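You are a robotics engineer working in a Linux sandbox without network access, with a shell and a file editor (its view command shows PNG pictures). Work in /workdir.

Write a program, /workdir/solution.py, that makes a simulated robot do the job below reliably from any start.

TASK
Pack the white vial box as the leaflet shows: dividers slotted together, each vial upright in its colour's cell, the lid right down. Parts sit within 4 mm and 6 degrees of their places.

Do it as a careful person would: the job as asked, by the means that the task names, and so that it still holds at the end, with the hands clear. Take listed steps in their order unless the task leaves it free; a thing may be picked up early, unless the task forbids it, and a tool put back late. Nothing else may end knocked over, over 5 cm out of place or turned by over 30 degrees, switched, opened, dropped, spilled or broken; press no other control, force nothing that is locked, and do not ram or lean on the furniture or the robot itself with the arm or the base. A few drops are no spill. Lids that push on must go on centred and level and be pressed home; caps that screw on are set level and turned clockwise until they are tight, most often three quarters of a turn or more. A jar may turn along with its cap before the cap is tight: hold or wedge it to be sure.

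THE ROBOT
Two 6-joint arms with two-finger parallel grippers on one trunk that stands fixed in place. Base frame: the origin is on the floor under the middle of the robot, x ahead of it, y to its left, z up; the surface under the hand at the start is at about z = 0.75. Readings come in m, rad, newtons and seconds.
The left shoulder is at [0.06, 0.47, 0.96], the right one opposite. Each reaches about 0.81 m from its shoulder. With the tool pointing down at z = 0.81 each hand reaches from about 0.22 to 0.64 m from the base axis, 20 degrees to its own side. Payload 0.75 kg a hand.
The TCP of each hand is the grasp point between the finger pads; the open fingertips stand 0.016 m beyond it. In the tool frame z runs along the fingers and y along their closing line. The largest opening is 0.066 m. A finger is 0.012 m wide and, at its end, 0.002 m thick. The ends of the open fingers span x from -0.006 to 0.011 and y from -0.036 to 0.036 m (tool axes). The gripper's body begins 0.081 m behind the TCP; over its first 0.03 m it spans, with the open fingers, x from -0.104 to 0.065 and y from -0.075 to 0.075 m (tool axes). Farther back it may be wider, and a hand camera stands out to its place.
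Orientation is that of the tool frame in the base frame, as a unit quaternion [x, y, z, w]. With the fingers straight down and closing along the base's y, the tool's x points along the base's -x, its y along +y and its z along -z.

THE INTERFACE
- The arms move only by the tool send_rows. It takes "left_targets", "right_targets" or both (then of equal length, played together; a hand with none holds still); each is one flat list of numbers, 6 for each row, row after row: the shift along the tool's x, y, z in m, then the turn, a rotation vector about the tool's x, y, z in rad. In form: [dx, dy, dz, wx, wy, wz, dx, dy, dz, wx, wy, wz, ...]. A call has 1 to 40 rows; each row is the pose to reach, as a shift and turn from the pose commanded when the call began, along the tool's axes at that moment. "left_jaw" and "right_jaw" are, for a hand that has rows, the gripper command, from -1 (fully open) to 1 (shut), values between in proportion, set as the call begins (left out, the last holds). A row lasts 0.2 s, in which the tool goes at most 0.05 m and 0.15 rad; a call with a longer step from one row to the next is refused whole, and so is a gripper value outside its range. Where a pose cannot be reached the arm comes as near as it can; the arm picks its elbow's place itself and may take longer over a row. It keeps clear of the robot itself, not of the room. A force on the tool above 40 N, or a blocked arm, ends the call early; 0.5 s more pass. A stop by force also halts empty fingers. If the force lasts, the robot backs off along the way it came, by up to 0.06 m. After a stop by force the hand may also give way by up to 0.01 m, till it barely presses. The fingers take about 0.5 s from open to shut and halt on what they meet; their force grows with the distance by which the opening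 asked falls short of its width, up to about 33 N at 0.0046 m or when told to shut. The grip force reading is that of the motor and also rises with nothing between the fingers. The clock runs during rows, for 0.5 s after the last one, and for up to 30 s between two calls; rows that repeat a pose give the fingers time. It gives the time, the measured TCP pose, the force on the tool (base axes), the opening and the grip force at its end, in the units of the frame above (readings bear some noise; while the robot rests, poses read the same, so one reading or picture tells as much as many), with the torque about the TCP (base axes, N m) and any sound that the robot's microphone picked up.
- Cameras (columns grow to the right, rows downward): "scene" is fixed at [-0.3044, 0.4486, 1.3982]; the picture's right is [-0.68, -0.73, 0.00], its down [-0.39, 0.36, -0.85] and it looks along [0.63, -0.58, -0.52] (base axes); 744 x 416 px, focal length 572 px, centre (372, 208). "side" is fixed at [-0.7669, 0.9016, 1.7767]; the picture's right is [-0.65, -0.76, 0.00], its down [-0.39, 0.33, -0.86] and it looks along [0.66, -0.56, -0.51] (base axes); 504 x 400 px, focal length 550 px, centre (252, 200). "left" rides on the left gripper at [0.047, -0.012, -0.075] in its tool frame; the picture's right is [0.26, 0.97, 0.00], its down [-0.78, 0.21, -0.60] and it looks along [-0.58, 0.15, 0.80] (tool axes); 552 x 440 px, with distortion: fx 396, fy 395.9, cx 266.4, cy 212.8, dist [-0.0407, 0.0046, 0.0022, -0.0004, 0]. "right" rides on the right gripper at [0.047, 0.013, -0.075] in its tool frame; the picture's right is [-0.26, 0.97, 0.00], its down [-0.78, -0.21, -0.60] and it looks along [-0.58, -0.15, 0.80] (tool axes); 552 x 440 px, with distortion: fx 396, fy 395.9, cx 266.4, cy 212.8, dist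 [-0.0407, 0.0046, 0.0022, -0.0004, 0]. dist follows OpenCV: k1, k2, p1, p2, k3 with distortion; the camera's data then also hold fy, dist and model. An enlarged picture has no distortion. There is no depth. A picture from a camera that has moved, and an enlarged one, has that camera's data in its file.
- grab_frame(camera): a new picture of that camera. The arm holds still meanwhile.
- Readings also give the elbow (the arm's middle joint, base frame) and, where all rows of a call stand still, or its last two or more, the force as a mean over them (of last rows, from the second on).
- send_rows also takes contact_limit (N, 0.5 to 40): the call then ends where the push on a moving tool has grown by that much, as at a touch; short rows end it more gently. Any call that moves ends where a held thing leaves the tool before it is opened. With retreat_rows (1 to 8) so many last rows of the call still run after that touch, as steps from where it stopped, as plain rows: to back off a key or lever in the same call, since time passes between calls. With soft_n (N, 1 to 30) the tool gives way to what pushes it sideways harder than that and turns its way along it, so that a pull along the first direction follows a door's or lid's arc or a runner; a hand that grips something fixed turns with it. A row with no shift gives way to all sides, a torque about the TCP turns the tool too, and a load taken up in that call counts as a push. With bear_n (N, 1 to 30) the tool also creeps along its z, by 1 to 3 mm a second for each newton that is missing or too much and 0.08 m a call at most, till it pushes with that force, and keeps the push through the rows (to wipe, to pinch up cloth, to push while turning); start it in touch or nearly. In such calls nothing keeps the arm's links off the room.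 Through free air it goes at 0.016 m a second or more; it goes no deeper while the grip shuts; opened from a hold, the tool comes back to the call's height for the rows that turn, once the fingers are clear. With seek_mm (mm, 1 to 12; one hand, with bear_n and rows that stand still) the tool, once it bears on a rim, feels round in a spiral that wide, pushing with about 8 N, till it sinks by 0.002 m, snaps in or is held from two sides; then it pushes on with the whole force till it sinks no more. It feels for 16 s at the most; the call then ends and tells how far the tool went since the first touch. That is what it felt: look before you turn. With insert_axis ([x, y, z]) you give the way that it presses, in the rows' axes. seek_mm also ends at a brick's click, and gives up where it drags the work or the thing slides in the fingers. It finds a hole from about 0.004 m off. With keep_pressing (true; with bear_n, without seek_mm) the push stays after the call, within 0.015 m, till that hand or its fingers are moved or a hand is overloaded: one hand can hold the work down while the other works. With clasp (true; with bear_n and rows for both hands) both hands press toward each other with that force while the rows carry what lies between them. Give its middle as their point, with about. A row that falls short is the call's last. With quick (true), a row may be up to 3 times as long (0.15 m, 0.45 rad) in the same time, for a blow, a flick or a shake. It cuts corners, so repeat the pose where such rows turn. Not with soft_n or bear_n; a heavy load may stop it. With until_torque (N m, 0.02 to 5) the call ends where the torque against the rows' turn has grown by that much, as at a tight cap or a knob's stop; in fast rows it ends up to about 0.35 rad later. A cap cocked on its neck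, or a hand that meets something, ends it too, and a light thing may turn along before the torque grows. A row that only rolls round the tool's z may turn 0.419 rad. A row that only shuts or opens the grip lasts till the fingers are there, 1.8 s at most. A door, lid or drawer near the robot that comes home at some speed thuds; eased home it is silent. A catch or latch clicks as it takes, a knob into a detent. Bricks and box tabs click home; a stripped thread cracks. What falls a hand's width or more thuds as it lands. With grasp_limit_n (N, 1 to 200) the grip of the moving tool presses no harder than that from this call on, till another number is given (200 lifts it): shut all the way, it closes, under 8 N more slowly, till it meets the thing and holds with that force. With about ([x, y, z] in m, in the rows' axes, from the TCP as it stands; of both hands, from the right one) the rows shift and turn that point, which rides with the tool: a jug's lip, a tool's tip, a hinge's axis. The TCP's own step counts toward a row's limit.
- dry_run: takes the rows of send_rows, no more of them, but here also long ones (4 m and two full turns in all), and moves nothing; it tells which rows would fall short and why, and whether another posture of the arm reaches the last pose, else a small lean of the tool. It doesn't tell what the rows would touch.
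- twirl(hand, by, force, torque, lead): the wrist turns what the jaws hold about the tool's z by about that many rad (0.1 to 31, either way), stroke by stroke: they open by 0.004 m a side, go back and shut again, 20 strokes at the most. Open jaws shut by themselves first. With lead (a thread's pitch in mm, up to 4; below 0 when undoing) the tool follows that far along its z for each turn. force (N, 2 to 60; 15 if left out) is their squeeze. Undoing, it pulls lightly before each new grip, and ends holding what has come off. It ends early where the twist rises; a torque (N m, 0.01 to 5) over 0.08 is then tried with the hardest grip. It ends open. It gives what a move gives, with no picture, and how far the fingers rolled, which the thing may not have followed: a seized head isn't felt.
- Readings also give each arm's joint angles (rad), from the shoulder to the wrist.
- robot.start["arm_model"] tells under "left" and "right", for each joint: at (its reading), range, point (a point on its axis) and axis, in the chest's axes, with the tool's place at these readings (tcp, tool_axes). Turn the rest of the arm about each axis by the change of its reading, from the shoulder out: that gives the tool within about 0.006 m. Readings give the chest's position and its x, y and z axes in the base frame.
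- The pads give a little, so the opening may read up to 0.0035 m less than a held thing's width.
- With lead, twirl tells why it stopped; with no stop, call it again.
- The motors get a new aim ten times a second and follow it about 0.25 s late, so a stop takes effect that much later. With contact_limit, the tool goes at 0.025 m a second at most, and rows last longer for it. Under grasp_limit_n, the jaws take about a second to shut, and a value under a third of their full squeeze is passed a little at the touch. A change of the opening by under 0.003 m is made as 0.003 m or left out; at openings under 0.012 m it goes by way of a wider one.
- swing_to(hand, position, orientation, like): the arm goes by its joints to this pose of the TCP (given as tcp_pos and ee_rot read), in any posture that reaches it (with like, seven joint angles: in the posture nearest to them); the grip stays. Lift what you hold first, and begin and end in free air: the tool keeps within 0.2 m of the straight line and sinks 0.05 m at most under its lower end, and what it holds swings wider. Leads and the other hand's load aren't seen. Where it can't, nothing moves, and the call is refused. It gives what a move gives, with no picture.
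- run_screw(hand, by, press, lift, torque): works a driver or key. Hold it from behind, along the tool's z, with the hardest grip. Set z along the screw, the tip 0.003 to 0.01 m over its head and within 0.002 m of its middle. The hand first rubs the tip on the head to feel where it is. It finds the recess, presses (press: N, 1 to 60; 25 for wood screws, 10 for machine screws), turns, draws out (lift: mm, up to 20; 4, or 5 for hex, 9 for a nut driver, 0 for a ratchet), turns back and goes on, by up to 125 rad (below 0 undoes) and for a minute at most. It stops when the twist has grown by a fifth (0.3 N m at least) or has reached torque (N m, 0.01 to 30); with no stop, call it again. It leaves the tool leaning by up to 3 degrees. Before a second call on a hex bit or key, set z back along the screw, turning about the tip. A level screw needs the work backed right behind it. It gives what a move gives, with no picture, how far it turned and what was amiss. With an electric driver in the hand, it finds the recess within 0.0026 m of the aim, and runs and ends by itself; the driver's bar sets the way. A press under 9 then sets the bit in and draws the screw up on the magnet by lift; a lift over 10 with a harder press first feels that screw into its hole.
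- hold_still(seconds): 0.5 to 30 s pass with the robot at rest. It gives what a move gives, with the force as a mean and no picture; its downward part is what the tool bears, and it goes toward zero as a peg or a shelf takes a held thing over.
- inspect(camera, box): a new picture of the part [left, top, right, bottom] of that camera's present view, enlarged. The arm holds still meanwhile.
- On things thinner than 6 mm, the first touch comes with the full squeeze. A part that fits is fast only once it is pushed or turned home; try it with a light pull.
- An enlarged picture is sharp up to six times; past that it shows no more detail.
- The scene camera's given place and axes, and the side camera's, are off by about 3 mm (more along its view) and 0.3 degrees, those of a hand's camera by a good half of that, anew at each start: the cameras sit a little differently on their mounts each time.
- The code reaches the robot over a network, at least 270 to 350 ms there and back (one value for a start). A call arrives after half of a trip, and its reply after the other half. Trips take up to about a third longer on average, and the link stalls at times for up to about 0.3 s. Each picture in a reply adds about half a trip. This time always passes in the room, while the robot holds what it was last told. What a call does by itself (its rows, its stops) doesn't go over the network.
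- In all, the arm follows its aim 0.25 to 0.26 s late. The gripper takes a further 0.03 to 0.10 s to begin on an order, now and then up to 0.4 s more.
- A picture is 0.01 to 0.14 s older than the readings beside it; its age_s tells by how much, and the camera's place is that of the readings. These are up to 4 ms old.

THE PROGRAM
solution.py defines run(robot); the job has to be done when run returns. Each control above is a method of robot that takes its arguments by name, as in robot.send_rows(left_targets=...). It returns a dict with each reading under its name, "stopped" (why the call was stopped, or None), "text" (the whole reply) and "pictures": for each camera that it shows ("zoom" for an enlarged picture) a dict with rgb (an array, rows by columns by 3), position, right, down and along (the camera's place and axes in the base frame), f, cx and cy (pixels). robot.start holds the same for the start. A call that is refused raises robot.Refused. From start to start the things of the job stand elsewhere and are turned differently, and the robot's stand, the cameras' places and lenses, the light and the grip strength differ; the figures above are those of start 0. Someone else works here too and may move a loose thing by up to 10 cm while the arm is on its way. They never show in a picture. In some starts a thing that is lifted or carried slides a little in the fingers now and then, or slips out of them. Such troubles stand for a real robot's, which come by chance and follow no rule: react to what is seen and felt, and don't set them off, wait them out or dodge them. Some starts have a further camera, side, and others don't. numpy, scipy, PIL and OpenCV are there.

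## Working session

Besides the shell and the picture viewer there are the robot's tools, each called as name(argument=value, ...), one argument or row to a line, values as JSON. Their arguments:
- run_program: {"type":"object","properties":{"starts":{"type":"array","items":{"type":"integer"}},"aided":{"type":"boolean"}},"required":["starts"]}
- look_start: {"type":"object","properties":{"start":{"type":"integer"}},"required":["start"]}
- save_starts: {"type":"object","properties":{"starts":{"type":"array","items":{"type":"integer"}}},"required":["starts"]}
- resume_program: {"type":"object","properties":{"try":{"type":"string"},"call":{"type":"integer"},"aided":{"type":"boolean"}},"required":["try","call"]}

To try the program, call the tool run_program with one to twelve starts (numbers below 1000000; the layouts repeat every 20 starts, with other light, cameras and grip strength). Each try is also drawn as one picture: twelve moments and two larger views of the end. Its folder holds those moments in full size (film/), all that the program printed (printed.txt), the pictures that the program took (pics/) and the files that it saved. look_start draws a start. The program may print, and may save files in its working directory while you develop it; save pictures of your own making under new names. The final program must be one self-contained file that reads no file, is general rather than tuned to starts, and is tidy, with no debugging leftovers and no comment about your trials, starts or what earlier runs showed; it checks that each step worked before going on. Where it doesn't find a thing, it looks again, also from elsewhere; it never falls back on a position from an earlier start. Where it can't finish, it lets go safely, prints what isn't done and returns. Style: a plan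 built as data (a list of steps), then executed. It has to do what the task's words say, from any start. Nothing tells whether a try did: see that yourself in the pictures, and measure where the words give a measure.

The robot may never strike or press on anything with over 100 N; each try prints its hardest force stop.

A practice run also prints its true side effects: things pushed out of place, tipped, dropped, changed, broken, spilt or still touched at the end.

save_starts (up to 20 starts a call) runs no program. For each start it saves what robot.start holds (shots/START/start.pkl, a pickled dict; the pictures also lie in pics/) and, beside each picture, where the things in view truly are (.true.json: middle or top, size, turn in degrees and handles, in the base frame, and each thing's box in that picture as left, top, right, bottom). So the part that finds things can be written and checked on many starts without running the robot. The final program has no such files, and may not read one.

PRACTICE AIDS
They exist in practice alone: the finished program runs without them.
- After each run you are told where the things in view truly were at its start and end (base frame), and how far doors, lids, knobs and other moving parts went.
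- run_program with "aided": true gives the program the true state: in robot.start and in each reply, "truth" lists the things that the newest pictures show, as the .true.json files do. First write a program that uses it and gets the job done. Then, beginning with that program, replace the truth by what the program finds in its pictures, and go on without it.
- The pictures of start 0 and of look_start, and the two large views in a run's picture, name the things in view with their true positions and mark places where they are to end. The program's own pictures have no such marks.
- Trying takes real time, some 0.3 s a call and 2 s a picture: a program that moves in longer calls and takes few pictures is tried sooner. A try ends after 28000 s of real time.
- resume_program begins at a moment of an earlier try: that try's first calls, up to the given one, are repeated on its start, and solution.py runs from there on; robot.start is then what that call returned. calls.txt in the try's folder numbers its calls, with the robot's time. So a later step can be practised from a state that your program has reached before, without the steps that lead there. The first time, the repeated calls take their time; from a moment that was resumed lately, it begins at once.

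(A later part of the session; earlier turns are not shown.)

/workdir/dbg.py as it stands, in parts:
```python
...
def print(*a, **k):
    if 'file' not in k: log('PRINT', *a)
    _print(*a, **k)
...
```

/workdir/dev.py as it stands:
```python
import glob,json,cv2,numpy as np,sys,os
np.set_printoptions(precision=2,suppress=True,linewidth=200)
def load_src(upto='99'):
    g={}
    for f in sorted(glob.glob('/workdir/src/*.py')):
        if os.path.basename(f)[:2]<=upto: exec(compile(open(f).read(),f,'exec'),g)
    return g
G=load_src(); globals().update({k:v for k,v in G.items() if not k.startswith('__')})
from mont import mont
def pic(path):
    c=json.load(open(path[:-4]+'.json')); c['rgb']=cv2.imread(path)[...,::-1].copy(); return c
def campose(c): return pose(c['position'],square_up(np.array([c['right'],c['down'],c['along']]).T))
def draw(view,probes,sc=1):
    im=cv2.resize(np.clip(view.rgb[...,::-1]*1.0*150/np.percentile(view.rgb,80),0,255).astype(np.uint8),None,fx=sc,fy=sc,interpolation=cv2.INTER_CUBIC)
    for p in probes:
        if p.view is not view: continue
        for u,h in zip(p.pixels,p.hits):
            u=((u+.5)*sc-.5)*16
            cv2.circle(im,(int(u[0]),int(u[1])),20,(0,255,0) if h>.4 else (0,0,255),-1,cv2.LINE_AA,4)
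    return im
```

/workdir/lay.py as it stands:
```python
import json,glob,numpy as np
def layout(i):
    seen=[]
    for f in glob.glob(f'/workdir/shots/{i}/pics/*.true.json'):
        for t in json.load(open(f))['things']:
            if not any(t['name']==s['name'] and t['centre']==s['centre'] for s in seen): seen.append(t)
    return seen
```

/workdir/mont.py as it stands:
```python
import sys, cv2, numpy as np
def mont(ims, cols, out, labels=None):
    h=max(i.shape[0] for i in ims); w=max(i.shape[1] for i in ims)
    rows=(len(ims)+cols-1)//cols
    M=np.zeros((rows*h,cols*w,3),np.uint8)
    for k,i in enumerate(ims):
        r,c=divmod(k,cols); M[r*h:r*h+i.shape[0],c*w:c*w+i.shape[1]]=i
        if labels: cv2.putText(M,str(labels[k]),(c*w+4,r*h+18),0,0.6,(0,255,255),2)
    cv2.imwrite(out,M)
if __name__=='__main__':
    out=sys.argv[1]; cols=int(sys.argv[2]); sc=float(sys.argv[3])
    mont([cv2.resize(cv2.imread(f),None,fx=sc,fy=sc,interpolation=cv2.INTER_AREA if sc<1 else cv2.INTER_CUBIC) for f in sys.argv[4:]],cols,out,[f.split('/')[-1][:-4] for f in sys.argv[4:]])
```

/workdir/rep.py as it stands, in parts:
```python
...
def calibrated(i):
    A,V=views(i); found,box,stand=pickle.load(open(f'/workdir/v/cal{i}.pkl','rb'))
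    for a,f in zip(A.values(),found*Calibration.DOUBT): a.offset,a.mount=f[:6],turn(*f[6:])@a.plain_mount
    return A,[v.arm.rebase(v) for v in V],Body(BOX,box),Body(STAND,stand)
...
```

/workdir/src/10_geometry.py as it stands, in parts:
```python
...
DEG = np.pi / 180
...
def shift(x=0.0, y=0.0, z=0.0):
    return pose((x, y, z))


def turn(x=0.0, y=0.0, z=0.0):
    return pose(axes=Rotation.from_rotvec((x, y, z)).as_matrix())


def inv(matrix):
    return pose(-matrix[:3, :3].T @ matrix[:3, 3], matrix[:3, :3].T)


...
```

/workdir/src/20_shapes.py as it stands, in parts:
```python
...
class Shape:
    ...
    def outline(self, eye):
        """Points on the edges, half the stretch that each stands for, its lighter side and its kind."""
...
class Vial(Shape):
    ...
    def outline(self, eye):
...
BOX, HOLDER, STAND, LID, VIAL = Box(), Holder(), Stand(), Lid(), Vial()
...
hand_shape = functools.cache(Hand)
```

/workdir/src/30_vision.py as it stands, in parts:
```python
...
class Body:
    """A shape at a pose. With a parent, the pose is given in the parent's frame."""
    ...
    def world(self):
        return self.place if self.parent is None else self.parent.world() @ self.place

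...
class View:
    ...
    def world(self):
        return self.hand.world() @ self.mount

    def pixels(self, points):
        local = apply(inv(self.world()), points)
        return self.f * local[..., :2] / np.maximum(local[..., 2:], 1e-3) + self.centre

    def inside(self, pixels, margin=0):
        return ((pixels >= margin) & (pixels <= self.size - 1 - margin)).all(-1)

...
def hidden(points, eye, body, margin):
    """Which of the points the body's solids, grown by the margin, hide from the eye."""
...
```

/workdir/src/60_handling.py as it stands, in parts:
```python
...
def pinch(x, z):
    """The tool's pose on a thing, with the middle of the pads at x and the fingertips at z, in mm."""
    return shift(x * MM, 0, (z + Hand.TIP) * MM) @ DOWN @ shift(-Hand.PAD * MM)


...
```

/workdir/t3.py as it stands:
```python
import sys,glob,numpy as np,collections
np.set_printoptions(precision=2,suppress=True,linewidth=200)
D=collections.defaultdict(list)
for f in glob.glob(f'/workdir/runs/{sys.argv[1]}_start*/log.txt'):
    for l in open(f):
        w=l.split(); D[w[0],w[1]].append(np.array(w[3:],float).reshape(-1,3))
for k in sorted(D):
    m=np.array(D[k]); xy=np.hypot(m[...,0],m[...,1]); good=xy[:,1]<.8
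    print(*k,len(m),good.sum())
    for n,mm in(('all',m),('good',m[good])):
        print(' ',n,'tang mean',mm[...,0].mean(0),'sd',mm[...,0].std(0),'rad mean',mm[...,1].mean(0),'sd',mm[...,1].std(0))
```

run_program(
  starts=[3,8,5],
)

```text
start 3: the program ran to its end; ended at 324 s after 214 calls; force stops 0; side effects: none; picture: runs/024_start3/film.png
truly, at the start (base frame, m): white vial box middle [0.366, -0.039, 0.778], turned -94.0 degrees; long card divider middle [0.315, -0.268, 0.78], turned -96.0 degrees; short card divider middle [0.254, -0.216, 0.78], turned -96.0 degrees; short card divider middle [0.248, -0.281, 0.78], turned -96.0 degrees; short card divider middle [0.242, -0.347, 0.78], turned -96.0 degrees; white box lid middle [0.49, -0.211, 0.775], turned 91.0 degrees; red sealed vial middle [0.372, 0.215, 0.793], turned -90.0 degrees; red sealed vial middle [0.308, 0.165, 0.793], turned -90.0 degrees; yellow sealed vial middle [0.308, 0.265, 0.793], turned -90.0 degrees; yellow sealed vial middle [0.28, 0.029, 0.789], turned -179.0 degrees; green sealed vial middle [0.236, 0.064, 0.789], turned -6.0 degrees; green sealed vial middle [0.324, 0.372, 0.789], turned 143.0 degrees; blue sealed vial middle [0.372, 0.165, 0.793], turned -90.0 degrees; blue sealed vial middle [0.308, 0.215, 0.793], turned -90.0 degrees; vial stand middle [0.34, 0.19, 0.761], turned -90.0 degrees; vial box leaflet middle [0.58, 0.23, 0.883], turned -94.0 degrees
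truly, at the end (base frame, m): white vial box middle [0.366, -0.039, 0.778], turned -94.0 degrees; long card divider middle [0.315, -0.268, 0.78], turned -96.0 degrees; short card divider middle [0.254, -0.216, 0.78], turned -96.0 degrees; short card divider middle [0.248, -0.281, 0.78], turned -96.0 degrees; short card divider middle [0.242, -0.347, 0.78], turned -96.0 degrees; white box lid middle [0.49, -0.211, 0.775], turned 91.0 degrees; red sealed vial middle [0.372, 0.215, 0.793], turned -90.0 degrees; red sealed vial middle [0.308, 0.165, 0.793], turned -90.0 degrees; yellow sealed vial middle [0.308, 0.265, 0.793], turned -90.0 degrees; yellow sealed vial middle [0.28, 0.029, 0.789], turned -179.0 degrees; green sealed vial middle [0.236, 0.064, 0.789], turned -6.0 degrees; green sealed vial middle [0.324, 0.372, 0.789], turned 143.0 degrees; blue sealed vial middle [0.372, 0.165, 0.793], turned -90.0 degrees; blue sealed vial middle [0.308, 0.215, 0.793], turned -90.0 degrees; divider holder middle [0.323, -0.289, 0.759], turned -96.0 degrees; vial stand middle [0.34, 0.19, 0.761], turned -90.0 degrees

start 8: the program ran to its end; ended at 337 s after 214 calls; force stops 0; side effects: none; picture: runs/024_start8/film.png
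truly, at the start (base frame, m): white vial box middle [0.423, -0.21, 0.778], turned -91.0 degrees; long card divider middle [0.354, -0.421, 0.78], turned -114.0 degrees; short card divider middle [0.313, -0.353, 0.78], turned -114.0 degrees; short card divider middle [0.286, -0.413, 0.78], turned -114.0 degrees; short card divider middle [0.26, -0.474, 0.78], turned -114.0 degrees; white box lid middle [0.445, -0.481, 0.78], turned 57.0 degrees; red sealed vial middle [0.422, 0.065, 0.793], turned -90.0 degrees; red sealed vial middle [0.358, 0.015, 0.793], turned -90.0 degrees; yellow sealed vial middle [0.358, 0.115, 0.793], turned -90.0 degrees; yellow sealed vial middle [0.415, -0.096, 0.789], turned 68.0 degrees; green sealed vial middle [0.358, -0.035, 0.793], turned -90.0 degrees; green sealed vial middle [0.422, 0.115, 0.793], turned -90.0 degrees; blue sealed vial middle [0.422, 0.015, 0.793], turned -90.0 degrees; blue sealed vial middle [0.358, 0.065, 0.793], turned -90.0 degrees; vial stand middle [0.39, 0.04, 0.761], turned -90.0 degrees; divider holder middle [0.355, -0.444, 0.759], turned -114.0 degrees
truly, at the end (base frame, m): white vial box middle [0.423, -0.21, 0.778], turned -91.0 degrees; long card divider middle [0.354, -0.421, 0.78], turned -114.0 degrees; short card divider middle [0.313, -0.353, 0.78], turned -114.0 degrees; short card divider middle [0.286, -0.413, 0.78], turned -114.0 degrees; short card divider middle [0.26, -0.474, 0.78], turned -114.0 degrees; white box lid middle [0.445, -0.481, 0.78], turned 57.0 degrees; red sealed vial middle [0.422, 0.065, 0.793], turned -90.0 degrees; red sealed vial middle [0.358, 0.015, 0.793], turned -90.0 degrees; yellow sealed vial middle [0.358, 0.115, 0.793], turned -90.0 degrees;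 yellow sealed vial middle [0.415, -0.096, 0.789], turned 68.0 degrees; green sealed vial middle [0.358, -0.035, 0.793], turned -90.0 degrees; green sealed vial middle [0.422, 0.115, 0.793], turned -90.0 degrees; blue sealed vial middle [0.422, 0.015, 0.793], turned -90.0 degrees; blue sealed vial middle [0.358, 0.065, 0.793], turned -90.0 degrees; divider holder middle [0.355, -0.444, 0.759], turned -114.0 degrees; headspace cap middle [0.605, -0.41, 0.821], turned -90.0 degrees

start 5: the program ran to its end; ended at 333 s after 214 calls; force stops 0; side effects: none; picture: runs/024_start5/film.png
truly, at the start (base frame, m): white vial box middle [0.42, -0.2, 0.778], turned -90.0 degrees; long card divider middle [0.362, -0.41, 0.78], turned -82.0 degrees; short card divider middle [0.291, -0.374, 0.78], turned -82.0 degrees; short card divider middle [0.301, -0.439, 0.78], turned -82.0 degrees; short card divider middle [0.31, -0.505, 0.78], turned -82.0 degrees; white box lid middle [0.493, -0.366, 0.78], turned 169.0 degrees; red sealed vial middle [0.422, 0.065, 0.793], turned -90.0 degrees; red sealed vial middle [0.358, 0.015, 0.793], turned -90.0 degrees; yellow sealed vial middle [0.358, 0.115, 0.793], turned -90.0 degrees; yellow sealed vial middle [0.301, -0.137, 0.789], turned 163.0 degrees; green sealed vial middle [0.358, -0.035, 0.793], turned -90.0 degrees; green sealed vial middle [0.422, 0.115, 0.793], turned -90.0 degrees; blue sealed vial middle [0.422, 0.015, 0.793], turned -90.0 degrees; blue sealed vial middle [0.358, 0.065, 0.793], turned -90.0 degrees; vial stand middle [0.39, 0.04, 0.761], turned -90.0 degrees; headspace cap middle [0.605, -0.41, 0.821], turned -90.0 degrees
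truly, at the end (base frame, m): white vial box middle [0.42, -0.2, 0.778], turned -90.0 degrees; long card divider middle [0.362, -0.41, 0.78], turned -82.0 degrees; short card divider middle [0.291, -0.374, 0.78], turned -82.0 degrees; short card divider middle [0.301, -0.439, 0.78], turned -82.0 degrees; short card divider middle [0.31, -0.505, 0.78], turned -82.0 degrees; white box lid middle [0.493, -0.366, 0.78], turned 169.0 degrees; red sealed vial middle [0.422, 0.065, 0.793], turned -90.0 degrees; red sealed vial middle [0.358, 0.015, 0.793], turned -90.0 degrees; yellow sealed vial middle [0.358, 0.115, 0.793], turned -90.0 degrees; yellow sealed vial middle [0.301, -0.137, 0.789], turned 163.0 degrees; green sealed vial middle [0.358, -0.035, 0.793], turned -90.0 degrees; green sealed vial middle [0.422, 0.115, 0.793], turned -90.0 degrees; blue sealed vial middle [0.422, 0.015, 0.793], turned -90.0 degrees; blue sealed vial middle [0.358, 0.065, 0.793], turned -90.0 degrees; divider holder middle [0.375, -0.429, 0.759], turned -82.0 degrees; headspace cap middle [0.605, -0.41, 0.821], turned -90.0 degrees
```

```bash
cd /workdir && python3 t3.py 024
```

```text
A x 30 17
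  all tang mean [ 0.14 -0.09 -0.38 -0.53 -0.68] sd [0.53 0.59 0.5  0.48 0.4 ] rad mean [-0.02 -0.02 -0.11  0.07 -0.2 ] sd [0.89 1.15 0.55 1.17 0.58]
  good tang mean [ 0.17 -0.04 -0.31 -0.45 -0.63] sd [0.59 0.39 0.37 0.4  0.4 ] rad mean [-0.06  0.06 -0.05  0.17  0.  ] sd [0.58 0.3  0.42 0.49 0.44]
E x 30 16
  all tang mean [ 0.01  0.02 -0.05 -0.08 -0.14] sd [0.49 0.47 0.4  0.35 0.37] rad mean [ 0.05 -0.11  0.08  0.13 -0.01] sd [0.71 1.06 0.59 0.71 0.51]
  good tang mean [ 0.01 -0.1  -0.13 -0.22 -0.28] sd [0.53 0.31 0.34 0.31 0.37] rad mean [ 0.13 -0.04 -0.07  0.    0.18] sd [0.54 0.49 0.38 0.61 0.42]
F x 30 20
  all tang mean [ 0.26  0.13  0.09 -0.03 -0.1 ] sd [0.54 0.43 0.43 0.4  0.36] rad mean [ 0.08 -0.02 -0.06 -0.02 -0.05] sd [0.78 0.69 0.59 0.69 0.65]
  good tang mean [ 0.25  0.11  0.08 -0.04 -0.1 ] sd [0.49 0.39 0.38 0.39 0.36] rad mean [ 0.11 -0.02  0.05 -0.1  -0.13] sd [0.76 0.41 0.48 0.63 0.67]
```

```bash
cd /workdir && cat > t.py <<'E'
from rep import *
A,V,box,stand=calibrated(0); a=A['R']
class Fake(View):
    def __init__(s,hand,mount): s.f=396; s.centre=np.array([266,213.]); s.size=np.array([552,440]); s.hand=hand; s.mount=mount
def count(tool,load,gap):
    hand=Body(hand_shape(gap),tool); load.parent=hand; v=Fake(hand,a.mount); b=Body(BOX,shift(z=.75)); eye=v.world()[:3,3]
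    p,al,_,k=BOX.outline(eye-(0,0,.75)); p=p+(0,0,.75); ok=v.inside(v.pixels(p),6)
    for o,m in((hand,.002),(load,.002),(b,-.0001)): ok&=~hidden(p,eye,o,m)
    return ok.sum(),(ok&(abs(al[:,0])>1e-4)).sum(),(ok&(abs(al[:,1])>1e-4)).sum()
tool=pinch(0,35); lid=Body(LID,inv(tool))
for z in(0,.04):
  print('z',z,'cols y', np.arange(-.14,.141,.035)*1000)
  for x in(-.03,0,.03,.06,.09,.12,.15,.18,.21):
    print(x,*['%3d/%3d/%2d'%count(shift(z=.85+z)@tool@shift(x,y),lid,.0605) for y in np.arange(-.14,.141,.035)])
tool=pinch(0,68.5); vial=Body(VIAL,inv(tool))
for cell in((-.0405,.0135),(-.0135,.0135)):
  for yaw in(45,135,225,315):
    print(cell,yaw,*['%3d/%3d/%2d'%count(shift(*cell,.85)@turn(z=yaw*DEG)@tool@shift(x),vial,.0192) for x in(.02,0,-.02,-.04)])
E
OPENBLAS_NUM_THREADS=1 python3 t.py; python3 mont.py v/a.png 4 0.65 runs/019_start0/o1[3456].jpg runs/019_start0/o3[4-8].jpg runs/019_start5/o2[6-8].jpg
```

```text
z 0 cols y [-140. -105.  -70.  -35.    0.   35.   70.  105.  140.]
-0.03  29/ 14/ 2  96/ 34/44  59/ 17/42  22/ 20/ 2   0/  0/ 0   0/  0/ 0  48/ 45/ 3  65/ 27/38 100/ 62/31
0  44/ 39/ 0  80/ 69/ 7  38/ 38/ 0  21/ 21/ 0   0/  0/ 0   0/  0/ 0  48/ 48/ 0  43/ 43/ 0  84/ 81/ 3
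0.03  46/ 46/ 0  70/ 70/ 0  39/ 39/ 0  21/ 21/ 0   0/  0/ 0   0/  0/ 0  43/ 38/ 3  59/ 41/18  89/ 77/ 7
0.06  49/ 44/ 0  82/ 60/12  63/ 35/28  22/ 16/ 3   0/  0/ 0   0/  0/ 0  28/ 21/ 5  85/ 25/49  86/ 46/33
0.09  36/ 11/13  59/  6/39  44/  1/30  22/ 20/ 1   0/  0/ 0   0/  0/ 0  31/ 29/ 2  50/  1/36  88/ 24/49
0.12   1/  0/ 1  32/ 13/ 1  14/  0/14  42/ 41/ 1   0/  0/ 0   0/  0/ 0  53/ 51/ 2  42/ 14/28  78/ 56/15
0.15   0/  0/ 0  95/ 72/ 5  41/  7/32  97/ 70/26  40/ 14/26  42/ 14/26 109/ 81/26  86/ 50/34 133/ 96/30
0.18   0/  0/ 0 162/133/11  93/ 37/48 166/119/42 107/ 68/39 116/ 69/39 170/119/41 164/102/54 197/148/39
0.21   0/  0/ 0 225/186/16 188/113/59 216/168/42 176/137/39 190/138/39 221/165/41 246/156/77 258/180/58
z 0.04 cols y [-140. -105.  -70.  -35.    0.   35.   70.  105.  140.]
-0.03  39/  9/17  71/ 16/50  39/ 10/29   0/  0/ 0   0/  0/ 0   0/  0/ 0   0/  0/ 0  50/ 38/12  64/ 14/50
0  95/ 66/12  85/ 62/23  49/ 44/ 5   0/  0/ 0   0/  0/ 0   0/  0/ 0   0/  0/ 0  56/ 56/ 0  55/ 42/13
0.03  83/ 83/ 0  70/ 70/ 0  46/ 46/ 0   0/  0/ 0   0/  0/ 0   0/  0/ 0   0/  0/ 0  74/ 54/13  66/ 46/20
0.06  82/ 82/ 0  68/ 68/ 0  49/ 47/ 2   0/  0/ 0   0/  0/ 0   0/  0/ 0   0/  0/ 0  54/ 31/15  91/ 37/49
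0.09 103/ 43/42 121/ 23/81  64/ 14/37   0/  0/ 0   0/  0/ 0   0/  0/ 0   0/  0/ 0  35/  8/19  95/ 15/67
0.12  25/  2/17  32/  4/17  15/  0/11   0/  0/ 0   0/  0/ 0   0/  0/ 0   0/  0/ 0  21/ 13/ 8  30/  0/23
0.15   0/  0/ 0  44/ 34/ 5  14/  0/14   0/  0/ 0   0/  0/ 0   0/  0/ 0   0/  0/ 0  45/ 37/ 8  34/  0/34
0.18   0/  0/ 0  79/ 63/11  22/  0/22   0/  0/ 0   0/  0/ 0   0/  0/ 0   0/  0/ 0  66/ 58/ 8  62/ 23/39
0.21   0/  0/ 0 121/ 94/22  87/ 47/37  51/ 24/26  50/ 24/26  53/ 24/26  53/ 24/26 130/ 86/40 120/ 63/54
(-0.0405, 0.0135) 45 214/151/50 181/136/35 152/102/50 222/154/67
(-0.0405, 0.0135) 135 129/ 84/40  68/ 45/23  32/ 19/13   0/  0/ 0
(-0.0405, 0.0135) 225  84/ 82/ 2 113/ 87/13  69/ 33/36  21/  6/15
(-0.0405, 0.0135) 315 106/ 79/11 200/118/68 166/109/43 134/ 83/48
(-0.0135, 0.0135) 45 187/160/20 147/107/40 123/ 58/65 150/ 82/67
(-0.0135, 0.0135) 135 173/104/51 116/ 55/61  69/ 36/33  22/ 15/ 7
(-0.0135, 0.0135) 225  98/ 89/ 1 154/132/ 9 104/ 77/26  63/ 25/38
(-0.0135, 0.0135) 315 206/129/75 204/139/52 162/ 98/51 111/ 53/58
```

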